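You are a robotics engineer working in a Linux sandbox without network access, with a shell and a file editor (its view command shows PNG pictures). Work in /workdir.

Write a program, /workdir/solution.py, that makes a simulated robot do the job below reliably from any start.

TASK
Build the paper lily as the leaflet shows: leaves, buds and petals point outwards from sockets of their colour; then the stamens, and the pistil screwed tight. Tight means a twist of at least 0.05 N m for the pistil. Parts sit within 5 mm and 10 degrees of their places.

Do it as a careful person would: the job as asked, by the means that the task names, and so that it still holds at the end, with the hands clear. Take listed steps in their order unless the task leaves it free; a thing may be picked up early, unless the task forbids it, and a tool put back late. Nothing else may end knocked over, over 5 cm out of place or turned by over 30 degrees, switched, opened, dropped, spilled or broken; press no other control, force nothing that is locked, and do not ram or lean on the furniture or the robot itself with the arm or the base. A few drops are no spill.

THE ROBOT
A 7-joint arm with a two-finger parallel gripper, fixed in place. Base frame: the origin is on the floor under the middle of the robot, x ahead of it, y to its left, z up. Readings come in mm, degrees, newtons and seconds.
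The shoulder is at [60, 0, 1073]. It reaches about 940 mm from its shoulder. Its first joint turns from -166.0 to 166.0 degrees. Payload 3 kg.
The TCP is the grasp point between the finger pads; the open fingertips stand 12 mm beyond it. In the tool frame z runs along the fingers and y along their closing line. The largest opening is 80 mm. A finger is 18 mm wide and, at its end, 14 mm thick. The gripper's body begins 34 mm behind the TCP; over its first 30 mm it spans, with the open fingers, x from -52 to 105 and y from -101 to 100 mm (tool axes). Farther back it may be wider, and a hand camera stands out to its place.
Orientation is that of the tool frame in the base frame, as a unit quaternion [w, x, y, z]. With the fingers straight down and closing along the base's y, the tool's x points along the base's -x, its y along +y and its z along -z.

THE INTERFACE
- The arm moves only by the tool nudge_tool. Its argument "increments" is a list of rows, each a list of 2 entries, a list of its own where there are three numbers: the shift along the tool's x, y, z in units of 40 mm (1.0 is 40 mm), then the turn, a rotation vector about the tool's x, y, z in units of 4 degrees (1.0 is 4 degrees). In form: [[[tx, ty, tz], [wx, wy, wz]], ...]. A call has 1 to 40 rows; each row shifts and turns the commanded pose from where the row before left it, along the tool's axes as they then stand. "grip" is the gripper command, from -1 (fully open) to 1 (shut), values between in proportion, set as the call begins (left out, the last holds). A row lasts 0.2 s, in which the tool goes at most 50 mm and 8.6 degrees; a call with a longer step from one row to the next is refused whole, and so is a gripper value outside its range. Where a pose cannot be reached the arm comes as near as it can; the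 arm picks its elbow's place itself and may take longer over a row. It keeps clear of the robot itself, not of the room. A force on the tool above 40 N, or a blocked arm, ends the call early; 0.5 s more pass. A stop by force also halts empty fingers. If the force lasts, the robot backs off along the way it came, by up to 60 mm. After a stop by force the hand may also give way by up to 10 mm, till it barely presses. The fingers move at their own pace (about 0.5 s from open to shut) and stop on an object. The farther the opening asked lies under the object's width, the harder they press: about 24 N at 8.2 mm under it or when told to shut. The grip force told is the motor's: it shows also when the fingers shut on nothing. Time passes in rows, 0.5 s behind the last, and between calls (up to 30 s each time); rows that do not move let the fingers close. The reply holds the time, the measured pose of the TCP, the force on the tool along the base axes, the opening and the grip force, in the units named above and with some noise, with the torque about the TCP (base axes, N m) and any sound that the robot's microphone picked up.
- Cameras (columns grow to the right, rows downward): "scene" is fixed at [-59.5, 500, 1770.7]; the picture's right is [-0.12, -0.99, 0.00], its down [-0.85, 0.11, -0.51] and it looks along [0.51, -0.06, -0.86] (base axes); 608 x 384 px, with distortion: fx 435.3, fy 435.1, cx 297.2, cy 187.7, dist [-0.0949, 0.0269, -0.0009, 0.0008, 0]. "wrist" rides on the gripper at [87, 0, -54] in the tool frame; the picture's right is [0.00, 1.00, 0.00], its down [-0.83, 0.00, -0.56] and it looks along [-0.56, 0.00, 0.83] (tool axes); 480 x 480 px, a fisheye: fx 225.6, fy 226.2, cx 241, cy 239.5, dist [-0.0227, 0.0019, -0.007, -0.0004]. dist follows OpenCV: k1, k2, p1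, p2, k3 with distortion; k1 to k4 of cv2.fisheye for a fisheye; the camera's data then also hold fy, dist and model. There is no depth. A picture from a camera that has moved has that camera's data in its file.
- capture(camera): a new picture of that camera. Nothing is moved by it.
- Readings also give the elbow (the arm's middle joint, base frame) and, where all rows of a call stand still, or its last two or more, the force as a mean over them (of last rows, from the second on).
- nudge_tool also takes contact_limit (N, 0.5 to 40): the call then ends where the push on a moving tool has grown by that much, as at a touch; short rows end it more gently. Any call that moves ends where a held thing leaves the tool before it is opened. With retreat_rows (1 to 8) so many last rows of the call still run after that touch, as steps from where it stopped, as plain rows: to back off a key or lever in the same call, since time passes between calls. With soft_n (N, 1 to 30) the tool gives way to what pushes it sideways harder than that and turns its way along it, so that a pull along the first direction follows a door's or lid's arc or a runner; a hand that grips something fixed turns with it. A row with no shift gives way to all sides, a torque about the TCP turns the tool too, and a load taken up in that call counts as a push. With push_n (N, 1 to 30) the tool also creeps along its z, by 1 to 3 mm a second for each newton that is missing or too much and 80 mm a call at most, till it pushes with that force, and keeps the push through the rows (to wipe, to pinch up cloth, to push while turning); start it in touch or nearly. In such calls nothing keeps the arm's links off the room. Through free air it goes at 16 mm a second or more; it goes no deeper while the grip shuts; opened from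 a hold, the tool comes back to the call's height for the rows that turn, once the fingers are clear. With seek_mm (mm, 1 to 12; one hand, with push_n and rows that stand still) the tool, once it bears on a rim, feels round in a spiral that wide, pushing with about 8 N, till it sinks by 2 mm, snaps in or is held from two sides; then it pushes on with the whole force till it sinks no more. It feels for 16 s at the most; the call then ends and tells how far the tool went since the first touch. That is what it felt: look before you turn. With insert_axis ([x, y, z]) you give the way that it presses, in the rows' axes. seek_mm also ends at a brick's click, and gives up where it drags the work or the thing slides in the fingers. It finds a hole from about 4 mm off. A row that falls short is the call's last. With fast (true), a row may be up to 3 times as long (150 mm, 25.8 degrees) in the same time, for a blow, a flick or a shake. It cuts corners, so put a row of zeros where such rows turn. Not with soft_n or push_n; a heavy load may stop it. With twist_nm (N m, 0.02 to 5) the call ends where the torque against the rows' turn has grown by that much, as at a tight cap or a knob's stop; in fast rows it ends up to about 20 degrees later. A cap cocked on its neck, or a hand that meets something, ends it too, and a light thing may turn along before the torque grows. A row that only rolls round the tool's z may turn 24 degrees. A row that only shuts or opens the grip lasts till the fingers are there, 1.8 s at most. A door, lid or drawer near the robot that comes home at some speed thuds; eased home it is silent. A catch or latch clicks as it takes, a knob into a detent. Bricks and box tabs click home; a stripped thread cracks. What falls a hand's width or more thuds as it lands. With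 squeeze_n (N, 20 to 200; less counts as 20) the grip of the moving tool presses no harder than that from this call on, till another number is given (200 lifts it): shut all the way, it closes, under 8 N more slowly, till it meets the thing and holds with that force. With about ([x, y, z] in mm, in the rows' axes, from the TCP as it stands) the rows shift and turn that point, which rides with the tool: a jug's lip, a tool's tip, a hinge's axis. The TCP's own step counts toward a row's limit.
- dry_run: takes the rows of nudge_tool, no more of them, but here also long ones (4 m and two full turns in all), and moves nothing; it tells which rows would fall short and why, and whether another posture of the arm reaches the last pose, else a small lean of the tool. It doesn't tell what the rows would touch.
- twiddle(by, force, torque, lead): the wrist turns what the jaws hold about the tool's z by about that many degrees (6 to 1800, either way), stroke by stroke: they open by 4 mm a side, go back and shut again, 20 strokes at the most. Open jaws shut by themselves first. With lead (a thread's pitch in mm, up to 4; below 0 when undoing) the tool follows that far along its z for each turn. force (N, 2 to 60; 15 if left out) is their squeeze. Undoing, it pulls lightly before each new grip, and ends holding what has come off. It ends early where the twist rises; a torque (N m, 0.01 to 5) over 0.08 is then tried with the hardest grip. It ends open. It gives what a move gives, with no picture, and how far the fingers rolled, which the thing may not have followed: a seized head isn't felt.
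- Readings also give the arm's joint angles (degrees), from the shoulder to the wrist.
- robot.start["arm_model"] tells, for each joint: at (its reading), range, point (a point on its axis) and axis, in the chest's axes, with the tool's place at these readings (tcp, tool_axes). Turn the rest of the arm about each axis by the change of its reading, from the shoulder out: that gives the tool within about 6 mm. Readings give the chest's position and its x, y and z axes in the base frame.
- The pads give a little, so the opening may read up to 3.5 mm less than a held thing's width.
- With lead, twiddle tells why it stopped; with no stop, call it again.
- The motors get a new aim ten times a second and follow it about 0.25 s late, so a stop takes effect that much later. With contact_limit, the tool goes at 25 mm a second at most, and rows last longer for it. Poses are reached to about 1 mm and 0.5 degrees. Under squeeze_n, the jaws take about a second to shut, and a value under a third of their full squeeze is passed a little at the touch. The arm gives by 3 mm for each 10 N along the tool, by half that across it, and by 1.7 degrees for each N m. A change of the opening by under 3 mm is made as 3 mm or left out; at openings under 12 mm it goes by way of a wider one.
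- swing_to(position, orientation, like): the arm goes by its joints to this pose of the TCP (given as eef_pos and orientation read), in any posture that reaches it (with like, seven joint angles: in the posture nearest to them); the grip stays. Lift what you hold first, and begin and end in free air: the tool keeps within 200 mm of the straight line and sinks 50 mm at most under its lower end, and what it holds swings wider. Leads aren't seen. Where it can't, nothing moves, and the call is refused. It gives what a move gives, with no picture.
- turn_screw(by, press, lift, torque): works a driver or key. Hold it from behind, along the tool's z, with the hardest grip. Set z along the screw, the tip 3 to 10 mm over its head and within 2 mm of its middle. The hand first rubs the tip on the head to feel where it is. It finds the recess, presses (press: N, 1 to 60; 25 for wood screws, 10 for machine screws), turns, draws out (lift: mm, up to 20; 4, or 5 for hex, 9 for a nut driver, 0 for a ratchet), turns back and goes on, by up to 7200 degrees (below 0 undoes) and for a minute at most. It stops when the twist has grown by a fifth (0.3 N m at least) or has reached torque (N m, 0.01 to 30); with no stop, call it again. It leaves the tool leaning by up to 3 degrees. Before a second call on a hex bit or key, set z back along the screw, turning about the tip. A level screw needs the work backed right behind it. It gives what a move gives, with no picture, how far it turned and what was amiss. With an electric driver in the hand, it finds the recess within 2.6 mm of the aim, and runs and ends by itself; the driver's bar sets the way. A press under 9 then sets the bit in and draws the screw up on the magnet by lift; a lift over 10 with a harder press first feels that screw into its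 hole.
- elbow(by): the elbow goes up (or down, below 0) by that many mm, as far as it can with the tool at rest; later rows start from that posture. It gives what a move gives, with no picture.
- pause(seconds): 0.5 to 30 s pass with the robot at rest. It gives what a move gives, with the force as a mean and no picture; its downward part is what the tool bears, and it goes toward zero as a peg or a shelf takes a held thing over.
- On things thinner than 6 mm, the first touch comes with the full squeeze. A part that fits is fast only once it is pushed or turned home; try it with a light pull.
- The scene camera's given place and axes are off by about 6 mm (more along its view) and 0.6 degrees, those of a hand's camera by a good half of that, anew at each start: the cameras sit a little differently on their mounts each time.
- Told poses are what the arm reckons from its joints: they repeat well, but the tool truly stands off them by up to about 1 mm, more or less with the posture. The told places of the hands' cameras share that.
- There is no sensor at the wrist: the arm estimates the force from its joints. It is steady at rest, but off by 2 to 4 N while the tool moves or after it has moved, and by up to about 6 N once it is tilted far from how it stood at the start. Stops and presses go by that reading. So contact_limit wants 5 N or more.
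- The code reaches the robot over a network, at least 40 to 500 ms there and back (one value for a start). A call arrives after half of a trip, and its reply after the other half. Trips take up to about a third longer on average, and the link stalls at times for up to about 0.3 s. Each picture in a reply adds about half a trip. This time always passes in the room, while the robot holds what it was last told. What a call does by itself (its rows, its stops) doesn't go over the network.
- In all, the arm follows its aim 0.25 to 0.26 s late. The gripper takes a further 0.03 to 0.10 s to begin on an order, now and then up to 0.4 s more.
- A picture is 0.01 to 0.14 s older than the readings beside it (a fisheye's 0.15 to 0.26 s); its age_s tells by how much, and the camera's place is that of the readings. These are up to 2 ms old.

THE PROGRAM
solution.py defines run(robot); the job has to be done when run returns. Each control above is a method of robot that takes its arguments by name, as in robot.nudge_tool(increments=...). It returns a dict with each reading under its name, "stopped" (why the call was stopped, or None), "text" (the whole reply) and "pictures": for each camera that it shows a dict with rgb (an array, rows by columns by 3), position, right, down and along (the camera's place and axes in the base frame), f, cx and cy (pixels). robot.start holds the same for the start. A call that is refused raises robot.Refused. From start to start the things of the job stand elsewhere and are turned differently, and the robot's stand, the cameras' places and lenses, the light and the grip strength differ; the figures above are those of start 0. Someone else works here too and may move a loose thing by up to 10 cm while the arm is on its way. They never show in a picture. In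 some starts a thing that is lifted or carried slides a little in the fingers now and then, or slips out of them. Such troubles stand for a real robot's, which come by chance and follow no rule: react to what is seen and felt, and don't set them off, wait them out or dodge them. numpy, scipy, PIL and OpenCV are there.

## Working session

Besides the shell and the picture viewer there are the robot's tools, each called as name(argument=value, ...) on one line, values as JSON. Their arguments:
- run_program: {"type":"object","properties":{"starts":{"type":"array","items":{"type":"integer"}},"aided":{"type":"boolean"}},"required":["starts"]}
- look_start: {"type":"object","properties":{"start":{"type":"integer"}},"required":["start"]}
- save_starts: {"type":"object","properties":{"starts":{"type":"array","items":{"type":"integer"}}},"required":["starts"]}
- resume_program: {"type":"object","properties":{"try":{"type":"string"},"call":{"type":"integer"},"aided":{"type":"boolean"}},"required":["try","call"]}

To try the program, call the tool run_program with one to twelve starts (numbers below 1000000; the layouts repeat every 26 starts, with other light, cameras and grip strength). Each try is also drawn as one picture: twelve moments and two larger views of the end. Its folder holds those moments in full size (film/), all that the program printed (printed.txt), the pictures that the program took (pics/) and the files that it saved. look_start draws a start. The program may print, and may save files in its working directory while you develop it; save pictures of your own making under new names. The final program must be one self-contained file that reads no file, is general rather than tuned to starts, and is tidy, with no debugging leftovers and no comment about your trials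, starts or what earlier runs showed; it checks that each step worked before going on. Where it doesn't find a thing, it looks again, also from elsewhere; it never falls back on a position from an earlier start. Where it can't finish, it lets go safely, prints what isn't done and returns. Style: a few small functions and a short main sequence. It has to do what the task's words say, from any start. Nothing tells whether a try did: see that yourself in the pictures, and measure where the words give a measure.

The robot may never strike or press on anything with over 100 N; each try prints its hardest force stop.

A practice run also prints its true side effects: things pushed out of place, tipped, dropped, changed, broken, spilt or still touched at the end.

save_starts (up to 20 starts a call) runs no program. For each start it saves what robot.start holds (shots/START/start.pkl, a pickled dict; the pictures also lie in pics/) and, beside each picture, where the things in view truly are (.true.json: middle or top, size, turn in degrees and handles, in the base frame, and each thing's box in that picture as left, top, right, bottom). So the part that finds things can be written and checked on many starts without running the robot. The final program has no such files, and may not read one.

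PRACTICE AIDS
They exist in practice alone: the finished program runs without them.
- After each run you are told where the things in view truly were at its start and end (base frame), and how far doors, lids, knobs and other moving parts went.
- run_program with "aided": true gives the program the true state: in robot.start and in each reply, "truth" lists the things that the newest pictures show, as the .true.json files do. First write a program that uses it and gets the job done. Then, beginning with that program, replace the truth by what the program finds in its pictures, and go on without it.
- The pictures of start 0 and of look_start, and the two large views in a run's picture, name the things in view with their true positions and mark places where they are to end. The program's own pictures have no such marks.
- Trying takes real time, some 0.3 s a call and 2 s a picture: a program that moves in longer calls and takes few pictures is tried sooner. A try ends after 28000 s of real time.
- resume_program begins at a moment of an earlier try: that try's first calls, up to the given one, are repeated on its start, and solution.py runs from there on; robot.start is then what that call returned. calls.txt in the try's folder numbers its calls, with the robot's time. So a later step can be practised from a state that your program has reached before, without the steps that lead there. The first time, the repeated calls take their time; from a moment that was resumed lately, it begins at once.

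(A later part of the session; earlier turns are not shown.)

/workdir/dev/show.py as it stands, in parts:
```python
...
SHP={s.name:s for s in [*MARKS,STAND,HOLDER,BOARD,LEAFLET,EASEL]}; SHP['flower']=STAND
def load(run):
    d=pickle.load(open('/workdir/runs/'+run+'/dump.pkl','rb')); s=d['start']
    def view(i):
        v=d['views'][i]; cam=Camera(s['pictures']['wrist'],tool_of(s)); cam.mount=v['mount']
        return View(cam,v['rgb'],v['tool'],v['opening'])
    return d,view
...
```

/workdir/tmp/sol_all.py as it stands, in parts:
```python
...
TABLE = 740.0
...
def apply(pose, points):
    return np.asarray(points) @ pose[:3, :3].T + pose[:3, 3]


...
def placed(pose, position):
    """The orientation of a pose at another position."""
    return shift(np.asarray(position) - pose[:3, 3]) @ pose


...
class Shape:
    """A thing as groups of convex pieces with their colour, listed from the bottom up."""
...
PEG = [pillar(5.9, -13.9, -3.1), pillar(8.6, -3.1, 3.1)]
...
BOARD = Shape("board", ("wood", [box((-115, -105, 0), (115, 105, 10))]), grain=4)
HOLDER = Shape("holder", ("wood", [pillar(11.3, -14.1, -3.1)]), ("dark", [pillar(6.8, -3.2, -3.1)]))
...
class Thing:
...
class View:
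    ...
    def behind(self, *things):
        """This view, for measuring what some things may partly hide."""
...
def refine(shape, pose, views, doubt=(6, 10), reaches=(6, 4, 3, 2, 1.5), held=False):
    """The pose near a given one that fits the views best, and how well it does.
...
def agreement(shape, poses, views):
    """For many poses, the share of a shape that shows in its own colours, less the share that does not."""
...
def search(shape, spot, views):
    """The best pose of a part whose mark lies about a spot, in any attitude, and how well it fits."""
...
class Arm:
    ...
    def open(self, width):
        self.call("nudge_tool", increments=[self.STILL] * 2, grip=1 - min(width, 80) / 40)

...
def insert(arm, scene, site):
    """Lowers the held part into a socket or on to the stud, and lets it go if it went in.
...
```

run_program(starts=[81,83,84,86,87,88], aided=true)

```text
start 81: the program ran to its end; ended at 1871 s after 1162 calls; force stops 0; side effects: none; picture: runs/042_start81/film.png
truly, at the start (base frame, mm): flower stand middle [600.0, 297.0, 809.0], turned -134.0 degrees; paper leaf middle [596.0, 608.0, 745.0], turned 116.0 degrees; paper leaf middle [138.0, 490.0, 745.0], turned -62.0 degrees; paper leaf middle [284.0, 390.0, 749.0], turned 62.0 degrees; paper bud middle [693.0, 161.0, 750.0], turned 153.0 degrees; paper bud middle [787.0, -138.0, 750.0], turned -71.0 degrees; pink petal middle [629.0, 444.0, 745.0], turned -21.0 degrees; pink petal middle [408.0, 330.0, 745.0], turned -175.0 degrees; pink petal middle [519.0, 540.0, 745.0], turned -166.0 degrees; red petal middle [489.0, 201.0, 746.0], turned 81.0 degrees; red petal middle [881.0, 187.0, 746.0], turned -11.0 degrees; red petal middle [914.0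, -71.0, 746.0], turned 3.0 degrees; stamen ring middle [757.0, 354.0, 766.0], turned 40.0 degrees; pistil middle [695.0, -18.0, 783.0], turned -130.0 degrees
truly, at the end (base frame, mm): flower stand middle [600.0, 297.0, 809.0], turned -135.0 degrees; paper leaf middle [503.0, 270.0, 780.0], turned -165.0 degrees; paper leaf middle [625.0, 394.0, 780.0], turned 76.0 degrees; paper leaf middle [672.0, 226.0, 780.0], turned -45.0 degrees; paper bud middle [685.0, 320.0, 786.0], turned 15.0 degrees; paper bud middle [578.0, 211.0, 786.0], turned -105.0 degrees; pink petal middle [614.0, 376.0, 783.0], turned 105.0 degrees; pink petal middle [648.0, 250.0, 852.0], turned -45.0 degrees; pink petal middle [535.0, 279.0, 852.0], turned -164.0 degrees; red petal middle [165.0, 652.0, 746.0], turned 49.0 degrees; red petal middle [881.0, 187.0, 746.0], turned -11.0 degrees; red petal middle [914.0, -71.0, 746.0], turned 3.0 degrees; stamen ring middle [757.0, 354.0, 766.0], turned 40.0 degrees; pistil middle [520.0, 567.0, 774.0], turned 151.0 degrees; peg board middle [299.0, 500.0, 750.0], turned -42.0 degrees; leaflet middle [875.0, 466.0, 873.0], turned -47.0 degrees
Stopped: the pink petal lies where the hand cannot get at it. Not done: 1 x pink petal, 3 x red petal, 1 x stamen ring, 1 x pistil, tightening the pistil.
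mounted 7 calls 1150 cpu 124 troubles 12 ['c257 the leaf slipped out of the fingers', 'c866 the pink petal slipped out of the fingers', 'c957 the pink petal lies where the hand cannot get at it', 'c977 the pink petal lies where the hand cannot get at it']

start 83: the program ran to its end; ended at 2573 s after 1413 calls; force stops 0; side effects: none; picture: runs/042_start83/film.png
truly, at the start (base frame, mm): flower stand middle [542.0, 289.0, 809.0], turned -114.0 degrees; paper leaf middle [305.0, 261.0, 745.0], turned -49.0 degrees; paper leaf middle [416.0, 184.0, 745.0], turned -137.0 degrees; paper leaf middle [130.0, 596.0, 745.0], turned 17.0 degrees; paper bud middle [489.0, 72.0, 747.0], turned -82.0 degrees; paper bud middle [859.0, -21.0, 747.0], turned 90.0 degrees; pink petal middle [320.0, 687.0, 745.0], turned -169.0 degrees; pink petal middle [442.0, 405.0, 745.0], turned 23.0 degrees; pink petal middle [124.0, 417.0, 752.0], turned 81.0 degrees; red petal middle [469.0, 92.0, 746.0], turned -104.0 degrees; red petal middle [768.0, -148.0, 746.0], turned 174.0 degrees; red petal middle [660.0, 184.0, 746.0], turned -34.0 degrees; stamen ring middle [726.0, 8.0, 775.0], turned 92.0 degrees; pistil middle [629.0, 14.0, 783.0], turned -135.0 degrees; peg board middle [247.0, 460.0, 750.0], turned -45.0 degrees
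truly, at the end (base frame, mm): flower stand middle [542.0, 289.0, 809.0], turned -114.0 degrees; paper leaf middle [461.0, 230.0, 780.0], turned -144.0 degrees; paper leaf middle [531.0, 389.0, 780.0], turned 96.0 degrees; paper leaf middle [634.0, 249.0, 780.0], turned -24.0 degrees; paper bud middle [614.0, 341.0, 786.0], turned 36.0 degrees; paper bud middle [552.0, 201.0, 786.0], turned -84.0 degrees; pink petal middle [604.0, 262.0, 853.0], turned -24.0 degrees; pink petal middle [624.0, 231.0, 756.0], turned -32.0 degrees; pink petal middle [535.0, 356.0, 852.0], turned 96.0 degrees; red petal middle [150.0, 713.0, 746.0], turned 63.0 degrees; red petal middle [768.0, -148.0, 746.0], turned 174.0 degrees; stamen ring middle [699.0, 18.0, 764.0], turned 77.0 degrees; peg board middle [672.0, 35.0, 750.0], turned -45.0 degrees; leaflet middle [816.0, 422.0, 873.0], turned -37.0 degrees; peg board middle [247.0, 460.0, 750.0], turned -45.0 degrees
Stopped: the pink petal lies where the hand cannot get at it. Not done: 1 x pink petal, 3 x red petal, 1 x stamen ring, 1 x pistil, tightening the pistil.
mounted 7 calls 1397 cpu 262 troubles 16 ['c211 the leaf slipped out of the fingers', 'c494 the fingers meet something on the way to the bud', 'c697 the pink petal slipped out of the fingers', 'c738 the pink petal is not where it was']

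start 84: the program ran to its end; ended at 6110 s after 3027 calls; force stops 0; side effects: none; picture: runs/042_start84/film.png
truly, at the start (base frame, mm): flower stand middle [497.0, 340.0, 809.0], turned -147.0 degrees; paper leaf middle [179.0, 350.0, 749.0], turned 108.0 degrees; paper leaf middle [405.0, 251.0, 745.0], turned -48.0 degrees; paper leaf middle [147.0, 585.0, 745.0], turned 61.0 degrees; paper bud middle [548.0, 198.0, 747.0], turned 21.0 degrees; paper bud middle [738.0, -77.0, 750.0], turned -53.0 degrees; pink petal middle [330.0, 741.0, 745.0], turned 131.0 degrees; pink petal middle [386.0, 640.0, 745.0], turned -121.0 degrees; pink petal middle [411.0, 554.0, 745.0], turned 49.0 degrees; red petal middle [681.0, 323.0, 746.0], turned -137.0 degrees; red petal middle [848.0, 124.0, 746.0], turned 12.0 degrees; red petal middle [765.0, 30.0, 773.0], turned 44.0 degrees; stamen ring middle [510.0, 34.0, 775.0], turned 7.0 degrees; pistil middle [591.0, -13.0, 783.0], turned -136.0 degrees; peg board middle [634.0, 8.0, 750.0], turned -46.0 degrees
truly, at the end (base frame, mm): flower stand middle [497.0, 340.0, 809.0], turned -147.0 degrees; paper leaf middle [542.0, 430.0, 780.0], turned 63.0 degrees; paper leaf middle [552.0, 256.0, 780.0], turned -57.0 degrees; paper leaf middle [396.0, 335.0, 780.0], turned -177.0 degrees; paper bud middle [585.0, 345.0, 786.0], turned 3.0 degrees; paper bud middle [457.0, 261.0, 786.0], turned -117.0 degrees; pink petal middle [533.0, 284.0, 852.0], turned -57.0 degrees; pink petal middle [527.0, 400.0, 852.0], turned 63.0 degrees; pink petal middle [430.0, 337.0, 852.0], turned -177.0 degrees; red petal middle [681.0, 323.0, 746.0], turned -137.0 degrees; red petal middle [848.0,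 124.0, 746.0], turned 12.0 degrees; red petal middle [765.0, 30.0, 773.0], turned 44.0 degrees; stamen ring middle [510.0, 34.0, 775.0], turned 7.0 degrees; pistil middle [61.0, 569.0, 774.0], turned 149.0 degrees; leaflet middle [777.0, 489.0, 873.0], turned -43.0 degrees; peg board middle [634.0, 8.0, 750.0], turned -46.0 degrees
Stopped: the leaf does not get to its seat. Not done: 3 x red petal, 1 x stamen ring, 1 x pistil, tightening the pistil.
mounted 8 calls 3019 cpu 363 troubles 8 ['c135 the leaf slipped out of the fingers', 'c175 the fingers missed the leaf', 'c207 the fingers missed the leaf', 'c789 the pink petal slipped out of the fingers']

start 86: the program ran to its end; ended at 4482 s after 2615 calls; force stops 1, the hardest at 40 N; side effects: none; picture: runs/042_start86/film.png
truly, at the start (base frame, mm): flower stand middle [438.0, 368.0, 809.0], turned -45.0 degrees; paper leaf middle [164.0, 403.0, 754.0], turned 98.0 degrees; paper leaf middle [365.0, 271.0, 745.0], turned -67.0 degrees; paper leaf middle [255.0, 555.0, 749.0], turned 144.0 degrees; paper bud middle [792.0, 31.0, 747.0], turned -91.0 degrees; paper bud middle [574.0, -71.0, 749.0], turned 49.0 degrees; pink petal middle [34.0, 663.0, 749.0], turned -15.0 degrees; pink petal middle [330.0, 648.0, 745.0], turned -13.0 degrees; pink petal middle [393.0, 512.0, 745.0], turned -163.0 degrees; red petal middle [752.0, 253.0, 746.0], turned 28.0 degrees; red petal middle [439.0, 80.0, 746.0], turned 93.0 degrees; red petal middle [585.0, 331.0, 746.0], turned -139.0 degrees; stamen ring middle [804.0, 173.0, 766.0], turned -127.0 degrees; pistil middle [559.0, 85.0, 783.0], turned -135.0 degrees; peg board middle [137.0, 559.0, 750.0], turned -39.0 degrees
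truly, at the end (base frame, mm): flower stand middle [438.0, 367.0, 809.0], turned -45.0 degrees; paper leaf middle [510.0, 438.0, 780.0], turned 45.0 degrees; paper leaf middle [464.0, 270.0, 780.0], turned -75.0 degrees; paper bud middle [416.0, 453.0, 786.0], turned 105.0 degrees; paper bud middle [524.0, 344.0, 786.0], turned -15.0 degrees; pink petal middle [456.0, 302.0, 852.0], turned -75.0 degrees; pink petal middle [486.0, 415.0, 853.0], turned 45.0 degrees; pink petal middle [382.0, 381.0, 820.0], turned 175.0 degrees; red petal middle [499.0, 351.0, 865.0], turned -15.0 degrees; red petal middle [693.0, -92.0, 755.0], turned 37.0 degrees; red petal middle [394.0, 323.0, 865.0], turned -135.0 degrees; stamen ring middle [804.0, 173.0, 766.0], turned -127.0 degrees; pistil middle [636.0, -50.0, 783.0], turned -147.0 degrees; leaflet middle [622.0, 617.0, 873.0], turned -38.0 degrees
Stopped: no place to look from. Not done: 1 x leaf, 1 x red petal, 1 x stamen ring, 1 x pistil, tightening the pistil.
mounted 9 calls 2588 cpu 305 troubles 27 ['c162 the leaf is not where it was', 'c429 the arm fell short', 'c719 the pink petal slipped out of the fingers', 'c758 the pink petal is not under the fingers']

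start 87: the program ran to its end; ended at 3317 s after 1490 calls; force stops 0; side effects: none; picture: runs/042_start87/film.png
truly, at the start (base frame, mm): flower stand middle [625.0, 477.0, 809.0], turned 125.0 degrees; paper leaf middle [448.0, 355.0, 745.0], turned -99.0 degrees; paper leaf middle [371.0, 302.0, 745.0], turned 132.0 degrees; paper leaf middle [625.0, 287.0, 745.0], turned -68.0 degrees; paper bud middle [597.0, 80.0, 751.0], turned -149.0 degrees; paper bud middle [722.0, 355.0, 747.0], turned 70.0 degrees; pink petal middle [471.0, 778.0, 745.0], turned -95.0 degrees; pink petal middle [397.0, 609.0, 767.0], turned 45.0 degrees; pink petal middle [299.0, 423.0, 749.0], turned 61.0 degrees; red petal middle [819.0, 207.0, 751.0], turned -114.0 degrees; red petal middle [921.0, -18.0, 746.0], turned 91.0 degrees; red petal middle [814.0, -69.0, 746.0], turned -36.0 degrees; stamen ring middle [683.0, -1.0, 766.0], turned 47.0 degrees; pistil middle [700.0, 85.0, 783.0], turned -135.0 degrees; peg board middle [318.0, 530.0, 750.0], turned -45.0 degrees
truly, at the end (base frame, mm): flower stand middle [610.0, 463.0, 809.0], turned 125.0 degrees; paper leaf middle [527.0, 405.0, 780.0], turned -145.0 degrees; paper leaf middle [601.0, 563.0, 780.0], turned 95.0 degrees; paper leaf middle [701.0, 421.0, 780.0], turned -25.0 degrees; paper bud middle [618.0, 375.0, 786.0], turned -85.0 degrees; paper bud middle [529.0, 500.0, 786.0], turned 155.0 degrees; pink petal middle [671.0, 435.0, 852.0], turned -25.0 degrees; pink petal middle [715.0, 456.0, 760.0], turned -25.0 degrees; pink petal middle [604.0, 530.0, 852.0], turned 95.0 degrees; red petal middle [819.0, 207.0, 751.0], turned -114.0 degrees; red petal middle [921.0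, -18.0, 746.0], turned 91.0 degrees; red petal middle [814.0, -69.0, 746.0], turned -36.0 degrees; stamen ring middle [683.0, -1.0, 766.0], turned 47.0 degrees; pistil middle [540.0, 194.0, 774.0], turned 91.0 degrees; leaflet middle [752.0, 637.0, 873.0], turned -42.0 degrees; peg board middle [318.0, 529.0, 750.0], turned -45.0 degrees
Stopped: the pink petal lies where the hand cannot get at it. Not done: 1 x pink petal, 3 x red petal, 1 x stamen ring, 1 x pistil, tightening the pistil.
mounted 7 calls 1474 cpu 435 troubles 15 ['c301 the bud slipped out of the fingers', 'c340 the bud is not where it was', 'c728 the pink petal sits badly in the fingers', 'c776 the pink petal slipped out of the fingers']

start 88: the program ran to its end; ended at 2280 s after 1410 calls; force stops 0; side effects: none; picture: runs/042_start88/film.png
truly, at the start (base frame, mm): flower stand middle [568.0, 431.0, 809.0], turned 70.0 degrees; paper leaf middle [410.0, 529.0, 745.0], turned 45.0 degrees; paper leaf middle [147.0, 750.0, 745.0], turned 179.0 degrees; paper leaf middle [487.0, 320.0, 745.0], turned -41.0 degrees; paper bud middle [635.0, 71.0, 773.0], turned 47.0 degrees; paper bud middle [797.0, -8.0, 747.0], turned 129.0 degrees; pink petal middle [284.0, 368.0, 745.0], turned -34.0 degrees; pink petal middle [374.0, 830.0, 745.0], turned -77.0 degrees; pink petal middle [154.0, 510.0, 751.0], turned 50.0 degrees; red petal middle [471.0, 214.0, 746.0], turned -107.0 degrees; red petal middle [650.0, 255.0, 756.0], turned -131.0 degrees; red petal middle [884.0, 281.0, 746.0], turned -27.0 degrees; stamen ring middle [387.0, 273.0, 766.0], turned -122.0 degrees; pistil middle [594.0, 101.0, 783.0], turned -133.0 degrees; peg board middle [636.0, 124.0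, 750.0], turned -43.0 degrees
truly, at the end (base frame, mm): flower stand middle [569.0, 432.0, 809.0], turned 70.0 degrees; paper leaf middle [473.0, 465.0, 779.0], turned 160.0 degrees; paper leaf middle [645.0, 497.0, 780.0], turned 40.0 degrees; paper bud middle [655.0, 401.0, 755.0], turned -20.0 degrees; paper bud middle [799.0, -3.0, 749.0], turned -57.0 degrees; pink petal middle [284.0, 368.0, 745.0], turned -34.0 degrees; pink petal middle [374.0, 830.0, 745.0], turned -77.0 degrees; pink petal middle [154.0, 510.0, 751.0], turned 50.0 degrees; red petal middle [561.0, 133.0, 762.0], turned 24.0 degrees; red petal middle [884.0, 281.0, 746.0], turned -27.0 degrees; stamen ring middle [394.0, 243.0, 754.0], turned -162.0 degrees; pistil middle [551.0, 327.0, 823.0], turned 70.0 degrees; peg board middle [523.0, 309.0, 780.0], turned 149.0 degrees; leaflet middle [646.0, 681.0, 873.0], turned -38.0 degrees; peg board middle [212.0, 566.0, 750.0], turned -45.0 degrees
Stopped: no leaf is to be seen. Not done: 1 x leaf, 2 x bud, 3 x pink petal, 3 x red petal, 1 x stamen ring, 1 x pistil, tightening the pistil.
mounted 2 calls 1395 cpu 201 troubles 16 ['c356 the bud sits badly in the fingers', 'c408 it found no way there; nothing moved', 'c409 it found no way there; nothing moved', 'c460 the stand is not where it was']
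```

```bash
cd /workdir; for r in runs/03[4-9]_* runs/04[01]_*; do grep -B14 "slipped out" $r/log.txt 2>/dev/null | awk -v r=${r#runs/} '/ sq25|sq20|squeeze_n/{s=$1} /slipped out/{print r, "grip",s,"slip",$1,$4,$5, "prev:",p; s=""} {if ($0 !~ /find_swung/) p=$1" "$2" "$3" "$4}'; done; ls -d runs/03[4-9]_* runs/04[01]_* | wc -l; grep -c "sits badly" runs/03[4-9]_*/log.txt runs/04[01]_*/log.txt | grep -v ":0" | wc -l
```

```text
034_start31 grip  slip c928 red petal prev: c926 TROUBLE the arm
034_start31 grip  slip c929 red petal prev: c928 TROUBLE the red
034_start31 grip  slip c930 red petal prev: c929 TROUBLE the red
035_start28 grip c802 slip c807 pink petal prev: c806 insert stand(650.0 293.3
035_start35 grip c377 slip c384 leaf slipped prev: c382 insert stand(620.7 524.2
035_start35 grip  slip c710 bud slipped prev: c708 lay table4(49.0 662.8
036_start35 grip c72 slip c85 pistil slipped prev: c83 lay table3(88.0 645.9
037_start27 grip c422 slip c424 bud slipped prev: c422 nudge_tool {'squeeze_n': 20}
037_start28 grip c513 slip c518 pink petal prev: c517 insert stand(622.6 269.7
037_start28 grip c585 slip c599 pink petal prev: c596 lay table4(-49.6 602.1
037_start28 grip c783 slip c789 pink petal prev: c787 insert holde(137.3 455.9
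037_start28 grip c1037 slip c1052 pistil slipped prev: c1050 lay table2(64.0 565.9
037_start28 grip c1130 slip c1131 red petal prev: c1130 nudge_tool {'squeeze_n': 25}
037_start35 grip c603 slip c620 pistil slipped prev: c618 lay table2(536.0 193.9
038_start28 grip c527 slip c529 bud slipped prev: c527 nudge_tool {'squeeze_n': 20}
038_start28 grip  slip c772 bud slipped prev: c770 lay table2(-50.4 605.8
038_start28 grip  slip c1126 bud slipped prev: c1124 lay table2(-50.4 605.8
038_start28 grip c1346 slip c1352 pink petal prev: c1350 insert stand(649.2 292.4
038_start28 grip c1463 slip c1477 pistil slipped prev: c1475 lay table2(64.0 570.1
038_start28 grip c1936 slip c1942 red petal prev: c1940 lay table7(120.3 632.2
038_start32 grip c201 slip c207 leaf slipped prev: c205 insert stand(519.3 383.1
038_start35 grip c152 slip c158 leaf slipped prev: c156 lay table1(39.6 646.2
040_start53 grip c156 slip c161 leaf slipped prev: c160 insert stand(267.9 413.1
040_start55 grip c65 slip c74 red petal prev: c73 f21 see_held red
040_start55 grip c488 slip c495 leaf slipped prev: c493 insert stand(611.7 342.8
040_start62 grip c540 slip c546 pink petal prev: c544 insert stand(584.0 445.2
040_start62 grip c716 slip c721 pink petal prev: c720 insert holde(208.8 454.9
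040_start62 grip c1344 slip c1360 pistil slipped prev: c1358 lay table2(740.0 -65.9
040_start63 grip c1025 slip c1037 red petal prev: c1036 lay table1(733.1 -59.9
041_start53 grip c744 slip c750 pink petal prev: c748 lay table1(325.0 618.8
43
5
```

```bash
cd /workdir; ./sm 042_start88 320 470 "TRUTH|DROP|see_held|find_sw"
```

```text
c321 let_go off 1.6 -0.2 2.6 -0.3 -0.1 0
c323 leaf m2 cpu108
c330 @leaf 576 383 776 -79 3.0 -0.4 r623 low 22
c330 bud m3 cpu108
c337 @bud 608 41 764 45 3.8 -4.9 r579 low 10
c337 carry 8.7 r50l15i stand(531 400 776 -139 0 -0.1) gap 0
c352 held-plan 0 -0.2 -0.3 -0.9 0.9 -0.5
c352 insert stand(531 400 776 -139 0 -0.1) gap 0
c356 f111 find_swung bud v 76 q 00 d 1.4 5.8 -31 0.1 30 5.3
c356 TROUBLE the bud sits badly in the fingers
c357 lay table2(65 671 745 69 0 -80)
c368 let_go off 0.6 -12 2.1 0 -0.3 0.1
c382 TRUTH [('pistil', [541, 348, 864]), ('peg board', [522, 349, 813])]
c382 bud m3 cpu115
c390 @bud 814 -45 745 129 -8.4 100 r742 low 0.6
c390 carry 15 r-100l15i stand(565 450 856 100 0 0) gap 0
c405 held-plan -0.1 0.6 0.4 0.4 -0.1 0.4
c405 insert stand(565 450 856 100 0 0) gap 0
c406 swing_over 
c408 TROUBLE it found no way there; nothing moved
c409 TROUBLE it found no way there; nothing moved
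c410 lay table2(744 -23 745 -72 0 80)
c417 let_go off 0.1 4.0 0.8 -0.2 0.2 0.1
c432 TRUTH [('pistil', [541, 348, 864]), ('peg board', [522, 349, 813])]
c432 bud m3 cpu122
c439 @bud 741 -23 745 -72 -0.9 82 r679 low 1.0
c439 carry 15 r-80l15i stand(565 450 856 100 0 0) gap 0
c453 held-plan -0.7 0.1 0.9 -1.2 -1.1 -0.2
c453 insert stand(565 450 856 100 0 0) gap 0
c455 swing_over 
c457 swing_to {} op 16 g21 F 0.9 2.2 1.3 
c460 TROUBLE the stand is not where it was
c461 lay table2(788 35 745 -56 0 80)
c469 let_go off 0.3 0.2 1.1 -0.3 0.4 -0.1
```

```bash
cd /workdir; W=150 ./lg 042_start88 331 357; S=400 C=4 ./py dev/show.py 042_start88 v72 v73 v74 v75 v76
```

```text
c337 f102 follow board v 72 73 q 0.86 (0.86 0.90) d 0.5 0.9 0.1 0.0 0.0 -0.1
c337 f103 find_again bud v 72 73 q 0.72 (0.72 0.74) d 1.3 -1.3 2.7 2.6 4.3 2.5
c337 f104 search bud v 72 73 q 0.73 d -38.5 -41.4 -19.8 -5.7 2.3 45.3
c337 inspect -> bud 608.0 41.9 764.5 45.1 3.8 -4.9 r579 low 10.2
c337 carry 8.7 r50l15i stand(531.5 400.0 776.4 -139.7 0.0 -0.1) gap 0.0
c342 f105 pick bud v 74 q 0.65 d 0.1 -0.3 0.9 1.8 0.6 0.8
c342 f106 pick bud v 72 73 74 q 0.67 d -0.2 -0.1 0.4 -0.5 -1.5 -0.4
c347 sq20 op 16.5 g21 F 3.2 0.2 -2.9 
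c352 f107 fit_held bud v 75 q 0.70 (0.70 0.73) d 0.1 -0.2 -0.6 -0.7 0.9 -0.4
c352 f108 board_stayed board v 74 q 0.87 d -0.5 -0.5 0.0 0.0 0.0 0.1
c352 f109 board_stayed board v 75 q 0.46 d 3.6 -7.2 0.0 0.0 -0.0 0.7
c352 take_hold -> held-plan -0.0 -0.2 -0.3 -0.9 0.9 -0.5
c352 insert stand(531.5 400.0 776.4 -139.7 0.0 -0.1) gap 0.0
c356 f110 fit_held bud v 76 q 0.06 (0.06 0.11) d -0.1 -0.2 -0.2 0.1 0.2 -0.3
c356 f111 find_swung bud v 76 q 0.00 d 1.4 5.8 -31.3 0.1 30.9 5.3
c356 TROUBLE the bud sits badly in the fingers
c356 free_hand 
c357 lay table2(65.8 671.6 745.3 69.0 0.0 -80.0)
```

View /workdir/tmp/a.png

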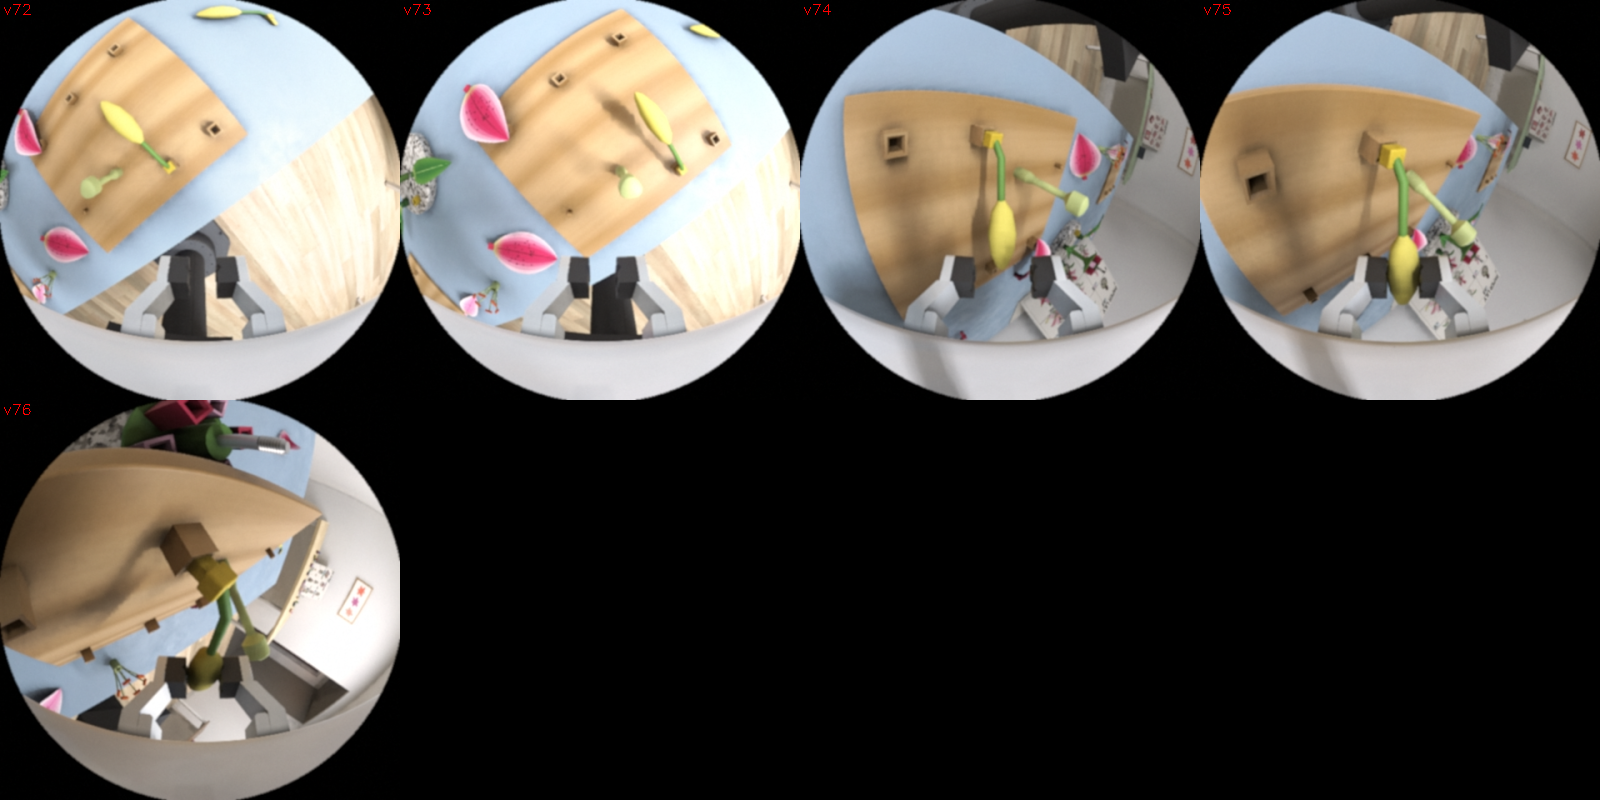

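```bash
cd /workdir; cat > tmp/t26.py <<'EOF'
import sys; sys.path.insert(0,'dev')
from show import *
from multiprocessing import Pool
def one(run):
    try: d,view=load(run)
    except Exception: return []
    out=[]; F=d['fits']
    for k in range(len(F)-1):
        if F[k][5]=='board_stayed' and F[k+1][5]=='board_stayed':
            b,a=view(F[k][3][0]),view(F[k+1][3][0]); h=[f for f in F[:k] if f[5] in('see_held','fit_held')][-1]; sh=SHP[h[0]]
            place=[f for f in F[:k] if f[5]=='pick'][-1][2]; board=F[k][2]
            a2=a.behind(Thing(sh,h[2])); tight=(1,1,.1,.01,.01,.4)
            q1,q2=(refine(BOARD,board,[v],tight,(3,2,1.5))[1] for v in(b,a2))
            hp=placed(board,np.r_[apply(place,-8*Z)[:2],TABLE+24.1])
            qh=refine(HOLDER,hp,[a2],(2,2,.1,.01,.01,.01),(5,3,2,1.5))[1]
            peg=Shape('peg',(sh.colours[-1],PEG[:1])); qp=refine(peg,h[2],[a],(.5,1),(3,2,1.5))[1]
            out.append((run,k,sh.name[:4],F[k][4],F[k+1][4],q1,q2,qh,qp,agreement(peg,h[2][None],[a])[0]))
    return out
runs=[os.path.basename(r) for r in sorted(glob.glob('runs/03[2-9]_*')+glob.glob('runs/04*'))]
R=sum(Pool(2).map(one,runs),[]); A=np.array([r[3:] for r in R]); print(len(R)); print(np.percentile(A,(0,3,10,50),axis=0)); print(np.percentile(A[:,3]/A[:,2],(0,3,10,50)))
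for r in R:
    if r[6]<.55*r[5] or r[8]<.3 or r[4]<.6*r[3]: print(*r[:3],np.array(r[3:]))
EOF
OMP_NUM_THREADS=1 ./py tmp/t26.py; grep -l "sticks in" runs/*/log.txt
```

```text
110
[[0.44 0.2  0.45 0.2  0.   0.01 0.03]
 [0.56 0.53 0.56 0.44 0.   0.01 0.24]
 [0.65 0.72 0.66 0.56 0.01 0.03 0.37]
 [0.84 0.92 0.85 0.89 0.27 0.52 0.46]]
[0.23 0.53 0.82 1.04]
035_start28 224 red  [0.82 0.95 0.83 0.72 0.   0.18 0.49]
035_start28 272 red  [0.68 0.93 0.7  0.69 0.   0.13 0.5 ]
035_start35 82 leaf [0.81 0.51 0.8  0.41 0.   0.04 0.05]
035_start37 159 red  [0.65 0.81 0.66 0.59 0.01 0.17 0.5 ]
037_start28 243 pink [0.93 0.94 0.93 0.94 0.33 0.28 0.42]
037_start29 185 pink [0.92 0.79 0.92 0.56 0.04 0.16 0.24]
037_start29 291 red  [0.78 0.93 0.79 0.58 0.04 0.01 0.54]
038_start28 504 red  [0.88 0.96 0.9  0.79 0.   0.13 0.46]
038_start30 262 red  [0.83 0.91 0.84 0.69 0.01 0.14 0.5 ]
038_start31 213 pink [0.84 0.2  0.87 0.2  0.   0.04 0.17]
038_start32 265 red  [0.62 0.89 0.63 0.66 0.   0.1  0.53]
038_start32 295 red  [0.73 0.7  0.73 0.5  0.13 0.04 0.53]
040_start55 380 red  [0.75 0.8  0.76 0.77 0.01 0.11 0.52]
040_start59 336 red  [0.68 0.96 0.69 0.63 0.01 0.01 0.53]
040_start59 385 red  [0.82 0.88 0.83 0.46 0.12 0.03 0.53]
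040_start59 423 red  [0.68 0.92 0.68 0.56 0.08 0.01 0.54]
040_start63 279 red  [0.56 0.68 0.57 0.57 0.09 0.12 0.55]
040_start63 305 red  [0.61 0.71 0.63 0.63 0.04 0.01 0.54]
040_start63 332 red  [0.69 0.96 0.7  0.56 0.05 0.09 0.54]
040_start64 247 red  [0.64 0.73 0.64 0.54 0.02 0.05 0.55]
040_start64 273 red  [0.84 0.84 0.84 0.71 0.01 0.01 0.55]
041_start79 1286 pink [0.73 0.93 0.73 0.7  0.01 0.08 0.24]
041_start80 1390 red  [0.84 0.89 0.85 0.43 0.11 0.01 0.54]
041_start80 1581 red  [0.84 0.88 0.84 0.59 0.05 0.01 0.54]
041_start82 1860 pink [0.92 0.98 0.92 0.98 0.12 0.14 0.3 ]
041_start82 2490 red  [0.77 0.97 0.77 0.82 0.   0.02 0.47]
041_start83 1715 red  [0.71 0.93 0.72 0.8  0.   0.01 0.54]
041_start84 774 red  [0.44 0.69 0.45 0.46 0.04 0.15 0.54]
041_start84 1014 red  [0.97 0.91 0.98 0.92 0.02 0.04 0.53]
041_start85 2936 red  [0.84 0.98 0.85 0.83 0.03 0.02 0.53]
042_start88 108 bud [0.87 0.46 0.88 0.37 0.   0.1  0.03]
runs/038_start31/log.txt
```

```bash
cd /workdir; python3 - <<'EOF'
import glob,re,numpy as np
for r in sorted(glob.glob('runs/03[0-9]_*')+glob.glob('runs/04[01]_*')):
    try: L=open(r+'/log.txt').read().split('\n')
    except: continue
    for i,l in enumerate(L):
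        m=re.search(r'TROUBLE the (.*) slipped out',l)
        if not m: continue
        name=m[1]; pos=lambda l:np.array(l.split(name)[1].split()[:2],float)
        b=[x for x in L[:i] if 'inspect -> '+name in x]; t=[x for x in L[max(0,i-6):i] if re.search(r' (insert|lay) ',x)]
        st=[x for x in L[:i] if 'locate_stand ->' in x][-1]; st=np.array(st.split('->')[1].split()[:2],float)
        if not b or not t: continue
        p0=pos(b[-1]); tg=np.array(t[-1].split('(')[1].split()[:2],float)
        a=[x for x in L[i:] if 'inspect -> '+name in x]
        print(r[5:],l.split()[0],name[:4],t[-1].split()[1],t[-1].split()[2][:5],'way %d'%np.linalg.norm(tg-p0),*( ['from pick %d, to target %d, to stand %d'%tuple(np.linalg.norm(pos(a[0])-x) for x in(p0,tg,st))] if a else []))
EOF
```

```text
030_start32 c558 pink lay table way 309 from pick 308, to target 10, to stand 543
030_start37 c66 leaf insert socke way 163 from pick 8, to target 155, to stand 184
030_start37 c158 leaf insert socke way 302 from pick 17, to target 290, to stand 275
033_start26 c68 pink lay table way 507 from pick 322, to target 343, to stand 315
033_start26 c832 red  lay table way 78 from pick 71, to target 7, to stand 547
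033_start26 c1067 red  lay table way 0 from pick 12, to target 12, to stand 553
033_start26 c1177 leaf lay table way 612 from pick 320, to target 314, to stand 178
033_start26 c1280 leaf lay table way 83 from pick 28, to target 71, to stand 492
034_start31 c928 red  lay table way 422
035_start28 c807 pink insert stand way 507 from pick 36, to target 496, to stand 492
035_start35 c384 leaf insert stand way 326 from pick 70, to target 276, to stand 305
035_start35 c710 bud lay table way 733 from pick 239, to target 819, to stand 385
036_start35 c85 pist lay table way 830 from pick 290, to target 569, to stand 142
037_start28 c518 pink insert stand way 310 from pick 30, to target 320, to stand 332
037_start28 c599 pink lay table way 496 from pick 452, to target 482, to stand 500
037_start28 c789 pink insert holde way 211 from pick 101, to target 115, to stand 632
037_start28 c1052 pist lay table way 789 from pick 433, to target 492, to stand 174
037_start35 c620 pist lay table way 197
038_start28 c772 bud lay table way 5 from pick 432, to target 427, to stand 336
038_start28 c1126 bud lay table way 747 from pick 639, to target 122, to stand 642
038_start28 c1352 pink insert stand way 507 from pick 206, to target 302, to stand 298
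038_start28 c1477 pist lay table way 0 from pick 368, to target 369, to stand 356
038_start28 c1942 red  lay table way 985 from pick 791, to target 208, to stand 412
038_start32 c207 leaf insert stand way 427 from pick 90, to target 341, to stand 343
038_start35 c158 leaf lay table way 480 from pick 150, to target 529, to stand 285
040_start53 c161 leaf insert stand way 419
040_start55 c74 red  lay table way 576 from pick 347, to target 813, to stand 261
040_start55 c495 leaf insert stand way 260 from pick 50, to target 210, to stand 235
040_start62 c546 pink insert stand way 340 from pick 31, to target 324, to stand 308
040_start62 c721 pink insert holde way 82 from pick 0, to target 83, to stand 312
040_start62 c1360 pist lay table way 1 from pick 36, to target 36, to stand 499
040_start63 c1037 red  lay table way 71 from pick 31, to target 86, to stand 397
041_start53 c750 pink lay table way 110 from pick 105, to target 6, to stand 222
```

```bash
cd /workdir; for s in 81 83 84 86 87; do echo == $s; grep -A400 " DROP " runs/042_start$s/log.txt | grep "DROP\|TRUTH" | awk '!s[substr($0,7,60)]++' | cut -c1-150 | head -9; done
```

```text
== 81
c255        DROP leaf
c271  TRUTH [('paper leaf', [662, 215, 756]), ('stamen ring', [757, 354, 766])]
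c864        DROP pink petal
c880  TRUTH [('stamen ring', [757, 354, 766])]
c970  TRUTH [('pink petal', [614, 376, 783]), ('stamen ring', [757, 354, 766])]
c1010  TRUTH [('pink petal', [614, 376, 783]), ('stamen ring', [757, 354, 766])]
== 83
c209        DROP leaf
c224  TRUTH [('paper leaf', [542, 392, 756]), ('pink petal', [442, 405, 745])]
c507  TRUTH [('pink petal', [442, 405, 745])]
c695        DROP pink petal
c711  TRUTH [('pink petal', [576, 236, 756])]
c1005  TRUTH [('pink petal', [560, 238, 760])]
c1113  TRUTH [('pink petal', [560, 238, 759])]
c1227  TRUTH [('pink petal', [624, 231, 756])]
== 84
c133        DROP leaf
c149  TRUTH [('paper leaf', [516, 232, 760])]
c220  TRUTH [('paper leaf', [516, 234, 760])]
c787        DROP pink petal
c803  TRUTH [('pink petal', [591, 286, 756])]
c1711  TRUTH [('paper bud', [584, 360, 760]), ('pink petal', [559, 265, 756])]
== 86
c717        DROP pink petal
c736  TRUTH [('pink petal', [478, 466, 760]), ('red petal', [585, 331, 746])]
c959  TRUTH [('red petal', [585, 331, 746])]
c1199  TRUTH [('red petal', [585, 331, 746])]
c1499        DROP red petal
c1515  TRUTH [('red petal', [394, 223, 759]), ('red petal', [585, 331, 746])]
c1851  TRUTH [('paper leaf', [339, 391, 773]), ('pink petal', [382, 381, 820])]
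== 87
c299        DROP bud
c315  TRUTH [('paper bud', [494, 449, 754])]
c750  TRUTH []
c774        DROP pink petal
c791  TRUTH [('pink petal', [717, 454, 760])]
c1249  TRUTH [('pink petal', [715, 456, 760])]
```

```bash
cd /workdir; ./sm 042_start84 787 3100 "TRUTH" | grep -v "none$" | awk '{k=$2 $3 $4 $5 $6; if (c[k]++<1) print}' | grep -v " cpu" | head -60
```

```text
c789 TROUBLE the pink slipped out of the fingers
c803 TRUTH [('pink', [591, 286, 756])]
c830 TROUBLE the pink is not where it was
c852 @pink 569 326 747 -61 -19 178 r602 low -0.1
c852 stroke -> op0 x94 about x44 -20 r15l0i at 93 -27 25 st556 exp 583 338 747 -81 -19 178
c868 @pink 577 334 746 -76 -19 177 r602 low -0.8
c868 stroke -> op16 x0 about x45 -20 r18l-9o at 45 14 -39 st502 exp 594 342 746 -96 -19 177
c874 @pistil 592 -12 747 -126 0.1 0.1 r532 low 7.9
c887 held-plan -0.2 0.3 -0.6 -0.6 -0.2 0.2
c887 stroke -> op14 x0 about x45 -20 r18l-9o at 44 14 -39 st502 exp 594 342 746 -96 -19 177
c894 lay table2(63 570 740 -106 0 0)
c901 let_go off -0.7 0 0.4 0.2 0.1 -0.3
c910 @pink 586 341 745 -88 -22 179 r605 low 0.8
c918 @pistil 64 570 739 -103 0.6 0 r570 low -0.7
c932 held-plan 0.2 0.2 0 -0.4 0.3 0
c940 lay table2(64 570 740 22 0 0)
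c950 let_go off 0 0.6 0.2 -0.1 0.2 -0.1
c958 swing_over 
c960 swing_to {} op 20 g0 F -0.5 -1.3 -0.4 
c963 @pink 588 344 747 -90 -19 177 r607 low -0.3
c963 stroke -> op16 x94 about x45 -35 r-0l0o at 108 -12 -19 st510 exp 621 347 747 -125 -19 177
c972 @pistil 64 571 739 22 -0.1 0.5 r571 low -0.3
c986 held-plan 0.4 1.0 0.5 -0.9 0.1 -0.1
c986 stroke -> op14 x94 about x45 -35 r-0l0o at 107 -12 -20 st510 exp 621 347 747 -125 -19 177
c994 lay table2(64 570 740 159 0 0)
c1002 let_go off -0.3 -0.9 0 -0.2 0 0.2
c1012 @pink 604 351 747 -117 -19 177 r609 low -0.2
c1012 stroke -> op16 x44 about x0 -20 r-0l0o at 53 -29 -34 st546 exp 604 351 747 -137 -19 177
c1020 @pistil 64 570 739 158 -0.2 -0.2 r570 low -0.4
c1033 held-plan 1.0 -0.7 0.1 0.6 0.3 -0.2
c1033 stroke -> op14 x44 about x0 -20 r-0l0o at 54 -29 -34 st544 exp 604 351 747 -137 -19 177
c1040 lay table2(64 569 740 -50 0 0)
c1048 let_go off -0.3 0.8 -0.3 0 0 0.1
c1059 @pink 604 350 747 -116 -19 178 r609 low 0.2
c1067 @pistil 64 570 740 -48 0.2 0.1 r570 low 0
c1081 held-plan -0.2 0 -0.1 -0.2 0.3 0
c1088 lay table2(64 570 740 28 0 0)
c1094 let_go off -0.2 0.1 0.2 -0.1 0.4 0
c1107 @pink 621 347 747 -136 -20 179 r616 low 0.9
c1107 stroke -> op16 x45 about x0 -20 r-0l0o at 53 -31 -32 st544 exp 621 347 747 -156 -20 179
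c1115 @pistil 64 570 739 26 -0.4 0.3 r570 low -0.3
c1129 held-plan 0.1 0.5 0.1 -0.6 0.2 -0.2
c1129 stroke -> op14 x45 about x0 -20 r-0l0o at 53 -31 -33 st544 exp 621 347 747 -156 -20 179
c1137 lay table2(64 570 740 50 0 0)
c1144 let_go off -0.5 0.7 0.2 0.2 0.1 -0.3
c1155 @pink 620 351 747 -129 -19 178 r619 low 0.3
c1163 @pistil 64 575 739 46 0.1 0.2 r575 low -0.1
c1176 held-plan -0.2 -0.7 -0.1 0.5 0.3 -0.1
c1184 lay table2(63 570 740 -174 0 0)
c1192 let_go off 0.2 -0.1 0.1 0 -0.1 0.1
c1201 @pink 602 354 747 -113 -19 178 r611 low 0.3
c1209 @pistil 63 570 738 -174 -0.3 0 r570 low -1.3
c1223 held-plan -0.4 -0.9 0.1 0.8 0 -0.5
c1231 lay table2(63 570 740 -173 0 0)
c1241 let_go off 0 -0.4 0.2 0.4 0.1 -0.1
c1257 @pink 602 354 747 -112 -19 177 r611 low -0.5
c1265 @pistil 63 570 739 -174 -0.1 -0.1 r570 low -0.3
c1279 held-plan -0.5 1.0 -0.4 -0.8 -0.4 -0.1
c1286 lay table2(64 570 740 49 0 0)
c1295 let_go off -0.1 0.1 -0.1 0.2 0.3 0.1
```

```bash
cd /workdir; W=140 ./lg 042_start84 2960 3019 | grep -v find_sw | head -24; echo; ./sm 042_start84 1700 3100 | grep " cpu" | awk '{printf "%s %s %s; ", $1,$2,$3}' | cut -c1-900
```

```text
c2962 f545 follow board v 503 504 q 0.86 (0.86 0.88) d -0.2 -0.1 -0.1 0.0 0.0 -0.0
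c2962 f546 find_again pink petal v 503 504 q 0.91 (0.91 0.93) d -0.7 0.2 0.2 -2.4 -2.7 -0.2
c2962 inspect -> pink petal 239.6 559.1 764.1 135.1 3.6 -0.2 r607 low 10.0
c2962 carry 4.6 r0l6i stand(507.9 322.4 849.8 -56.9 0.1 0.1) gap 4.9
c2967 f547 pick pink petal v 505 q 0.78 d 0.0 -0.1 1.3 -1.3 -0.4 -0.2
c2967 f548 pick pink petal v 503 504 505 q 0.87 d -0.0 0.0 0.4 -0.6 -0.2 0.0
c2970 sq25 op 8.3 g26 F -0.1 -0.3 0.2 
c2975 f549 fit_held pink petal v 506 q 0.91 (0.91 0.94) d -0.0 -0.1 -0.5 0.4 -1.4 0.0
c2975 f550 board_stayed board v 505 q 0.92 d 0.1 -0.7 -0.1 0.0 -0.0 -0.1
c2975 f551 board_stayed board v 506 q 0.95 d -0.1 -1.0 -0.1 -0.0 -0.0 -0.0
c2975 take_hold -> held-plan -0.1 -0.1 -0.9 0.4 -1.5 0.0
c2975 insert stand(507.9 322.4 849.8 -56.9 0.1 0.1) gap 5.8
c2979 f552 fit_held pink petal v 507 q 0.95 (0.95 0.92) d 0.3 -0.1 0.1 0.2 -0.8 -0.0
c2979 f553 locate_seat flower v 507 q 0.75 (0.75 0.75) d -0.0 0.3 -0.0 0.0 -0.0 -0.1
c2984 f554 locate_seat stand v 507 508 q 0.71 d 0.2 -0.1 -0.1 -0.0 0.0 0.1
c2988 f555 fit_held pink petal v 509 q 0.58 d 0.4 0.0 0.3 0.1 0.5 -0.1
c2992 f556 fit_held pink petal v 510 q 0.92 (0.92 0.93) d 0.3 -0.1 -0.0 0.2 -0.8 -0.0
c2992 f557 locate_seat flower v 510 q 0.74 (0.74 0.74) d -0.2 0.3 0.0 0.0 0.0 -0.1
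c2996 f558 locate_seat stand v 510 511 q 0.67 d 0.2 -0.3 -0.1 -0.0 -0.0 0.2
c3000 f559 fit_held pink petal v 512 q 0.58 d 0.4 0.0 0.3 0.1 0.4 -0.1
c3001 let_go off 0.0 -0.2 5.6 -0.1 -0.1 -0.3
c3003 advance === pink petal m7 cpu362
c3010 f560 follow flower v 513 514 q 0.65 (0.65 0.65) d 0.2 0.6 -0.0 -0.0 -0.0 -0.2
c3010 f561 find_again pink petal v 513 514 q 0.75 (0.75 0.76) d 0.3 -0.1 0.1 3.1 1.8 -0.1

c1711 pink m7; c1744 pink m7; c1792 pink m7; c1818 pink m7; c1834 pink m7; c1884 pink m7; c1933 pink m7; c1984 pink m7; c2033 pink m7; c2087 pink m7; c2133 pink m7; c2181 pink m7; c2230 pink m7; c2281 pink m7; c2328 pink m7; c2376 pink m7; c2425 pink m7; c2445 pink m7; c2499 pink m7; c2564 leaf m5; c2597 leaf m5; c2625 leaf m5; c2678 leaf m5; c2685 bud m6; c2788 bud m6; c2825 bud m6; c2864 bud m6; c2871 pink m7; c2887 pink m7; c2919 pink m7; c2956 pink m7; c3003 pink m7; c3010 leaf m7; 
```

```bash
cd /workdir; grep "TROUBLE" runs/042_start86/log.txt | cut -c1-150 | awk '{k=$3 $4 $5 $6; if (c[k]++<2) print}'; ./sm 042_start86 1740 1860 "TRUTH|stopped" | head -30
```

```text
c162      TROUBLE the leaf is not where it was
c429        TROUBLE the arm fell short
c719        TROUBLE the pink petal slipped out of the fingers
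c758      TROUBLE the pink petal is not under the fingers
c946        TROUBLE the pink petal slipped out of the fingers
c1173        TROUBLE the arm fell short
c1210      TROUBLE the holder is not where it was
c1234      TROUBLE the holder is not where it was
c1501        TROUBLE the red petal slipped out of the fingers
c1547      TROUBLE the red petal is not where it was
c1612      TROUBLE stopped in row 5: the force on the tool passed its limit at 40 N (the readings are from after the stop); the commanded pose is now 
c1652      TROUBLE the fingers meet something on the way to the red petal
c1732          TROUBLE the pistil is not where it was
c1837      TROUBLE the leaf is not where it was
c1899    TROUBLE no leaf is to be seen
c2048    TROUBLE no leaf is to be seen
c2587      TROUBLE no place to look from
c1747 TRUTH [('red', [585, 331, 746])]
c1747 red m9 cpu248
c1754 @red 612 365 752 -139 19 -44 r621 low -0.5
c1754 carry 17 r26l-18o holde(234 561 761 140 0 0) gap 5.6
c1774 held-plan 0.4 0 -0.1 0.9 0.5 -0.2
c1774 insert holde(234 561 761 140 0 0) gap 5.4
c1790 insert stand(425 354 855 -134 0.1 0) gap 6.5
c1803 let_go off -0.6 -0.1 2.6 -0.4 0.3 0.2
c1805 red m9 cpu253
c1811 @red 425 353 855 -134 3.0 -0.2 r467 low 101
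c1811 leaf m9 cpu254
c1837 TROUBLE the leaf is not where it was
c1851 TRUTH [('paper leaf', [339, 391, 773]), ('pink', [382, 381, 820])]
c1851 leaf m9 cpu257
```

```bash
cd /workdir; W=135 ./lg 042_start86 1547 1660 | grep -v "find_sw\|locate_stand\|follow" | sed 's/ petal//' | head -42
```

```text
c1547 gather 
c1547 f371 search red v 339 338 337 340 q 0.89 d 6.4 -47.0 -6.2 -99.9 -121.6 -26.6
c1547 TROUBLE the red is not where it was
c1547 free_hand 
c1561 TRUTH [('red', [394, 223, 759]), ('red petal', [585, 331, 746])]
c1561 advance === red m9 cpu219
c1568 f373 find_again red v 345 346 q 0.91 (0.91 0.91) d -0.6 1.2 1.8 1.0 0.5 -0.3
c1568 inspect -> red 401.8 180.2 747.7 101.2 -29.0 178.5 r402 low -0.9
c1568 carry 26.7 r-180l0i table8(704.6 -85.5 829.3 56.5 86.0 0.0) gap 0.0
c1573 f374 pick red v 347 q 0.84 d 0.4 0.1 0.5 -0.8 0.3 -0.1
c1573 f375 pick red v 345 346 347 q 0.86 d 0.0 0.1 0.4 -0.7 -0.1 -0.1
c1576 sq25 op 5.0 g32 F 0.4 -1.1 1.3 
c1580 f376 fit_held red v 348 q 0.88 (0.88 0.96) d -0.2 -0.1 -0.2 0.5 0.6 -0.2
c1580 take_hold -> held-plan 0.2 -0.1 -0.5 0.5 0.9 -0.2
c1580 lay table8(704.6 -85.5 829.3 56.5 86.0 0.0)
c1585 f377 fit_held red v 349 q 0.91 (0.91 0.92) d 0.2 -0.0 0.3 0.1 1.2 -0.2
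c1591 let_go off 21.2 -1.7 96.0 -0.1 61.6 -0.3
c1594 advance === red m9 cpu222
c1603 f378 find_again red v 350 351 q 0.24 (0.24 0.40) d 0.1 2.7 0.4 3.8 3.2 -0.4
c1603 f379 search red v 350 351 q 0.84 d -38.0 -37.0 5.4 -48.8 3.2 42.3
c1603 f380 settled red v 350 351 q 0.61 d -2.2 0.7 0.2 5.5 -3.4 -1.9
c1603 inspect -> red 661.3 -124.7 752.6 35.8 13.1 -42.2 r633 low 0.0
c1603 carry 15.3 r26l0i holde(142.1 450.2 761.3 140.4 0.0 -0.0) gap 1.4
c1607 f381 check_holder holder v 352 q 0.36 d 0.3 0.4 0.0 0.0 -0.0 0.0
c1612 {} op 18.2 g0 F -1.5 0.0 2.7 stopped in row 5: the force on the tool passed its limit at 40 N (the readings are from af
c1612 TROUBLE stopped in row 5: the force on the tool passed its limit at 40 N (the readings are from after the stop); the commanded po
c1612 free_hand 
c1629 TRUTH [('red', [585, 331, 746])]
c1629 advance === red m9 cpu227
c1636 f384 find_again red v 357 358 q 0.84 (0.84 0.84) d 2.0 -1.0 7.9 -5.1 3.0 1.9
c1636 f385 settled red v 357 358 q 0.65 d -1.6 0.5 0.2 5.3 -3.1 -1.5
c1636 inspect -> red 661.6 -125.3 752.6 36.2 12.9 -42.1 r633 low 0.0
c1636 carry 16.0 r26l-6i holde(142.5 450.6 761.3 140.4 0.0 -0.0) gap 4.0
c1642 f386 check_holder holder v 359 q 0.36 d 0.5 -0.2 -0.0 -0.0 -0.0 0.0
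c1648 f387 pick red v 360 q 0.48 d 1.8 -0.8 2.7 -2.4 -0.2 1.3
c1648 f388 pick red v 357 358 360 q 0.79 d 1.6 -0.3 7.8 -5.0 2.9 1.4
c1652 cl8 op 18.2 g0 F -1.1 1.1 3.9 stopped in row 5
c1652 TROUBLE the fingers meet something on the way to the red
c1652 free_hand 
```

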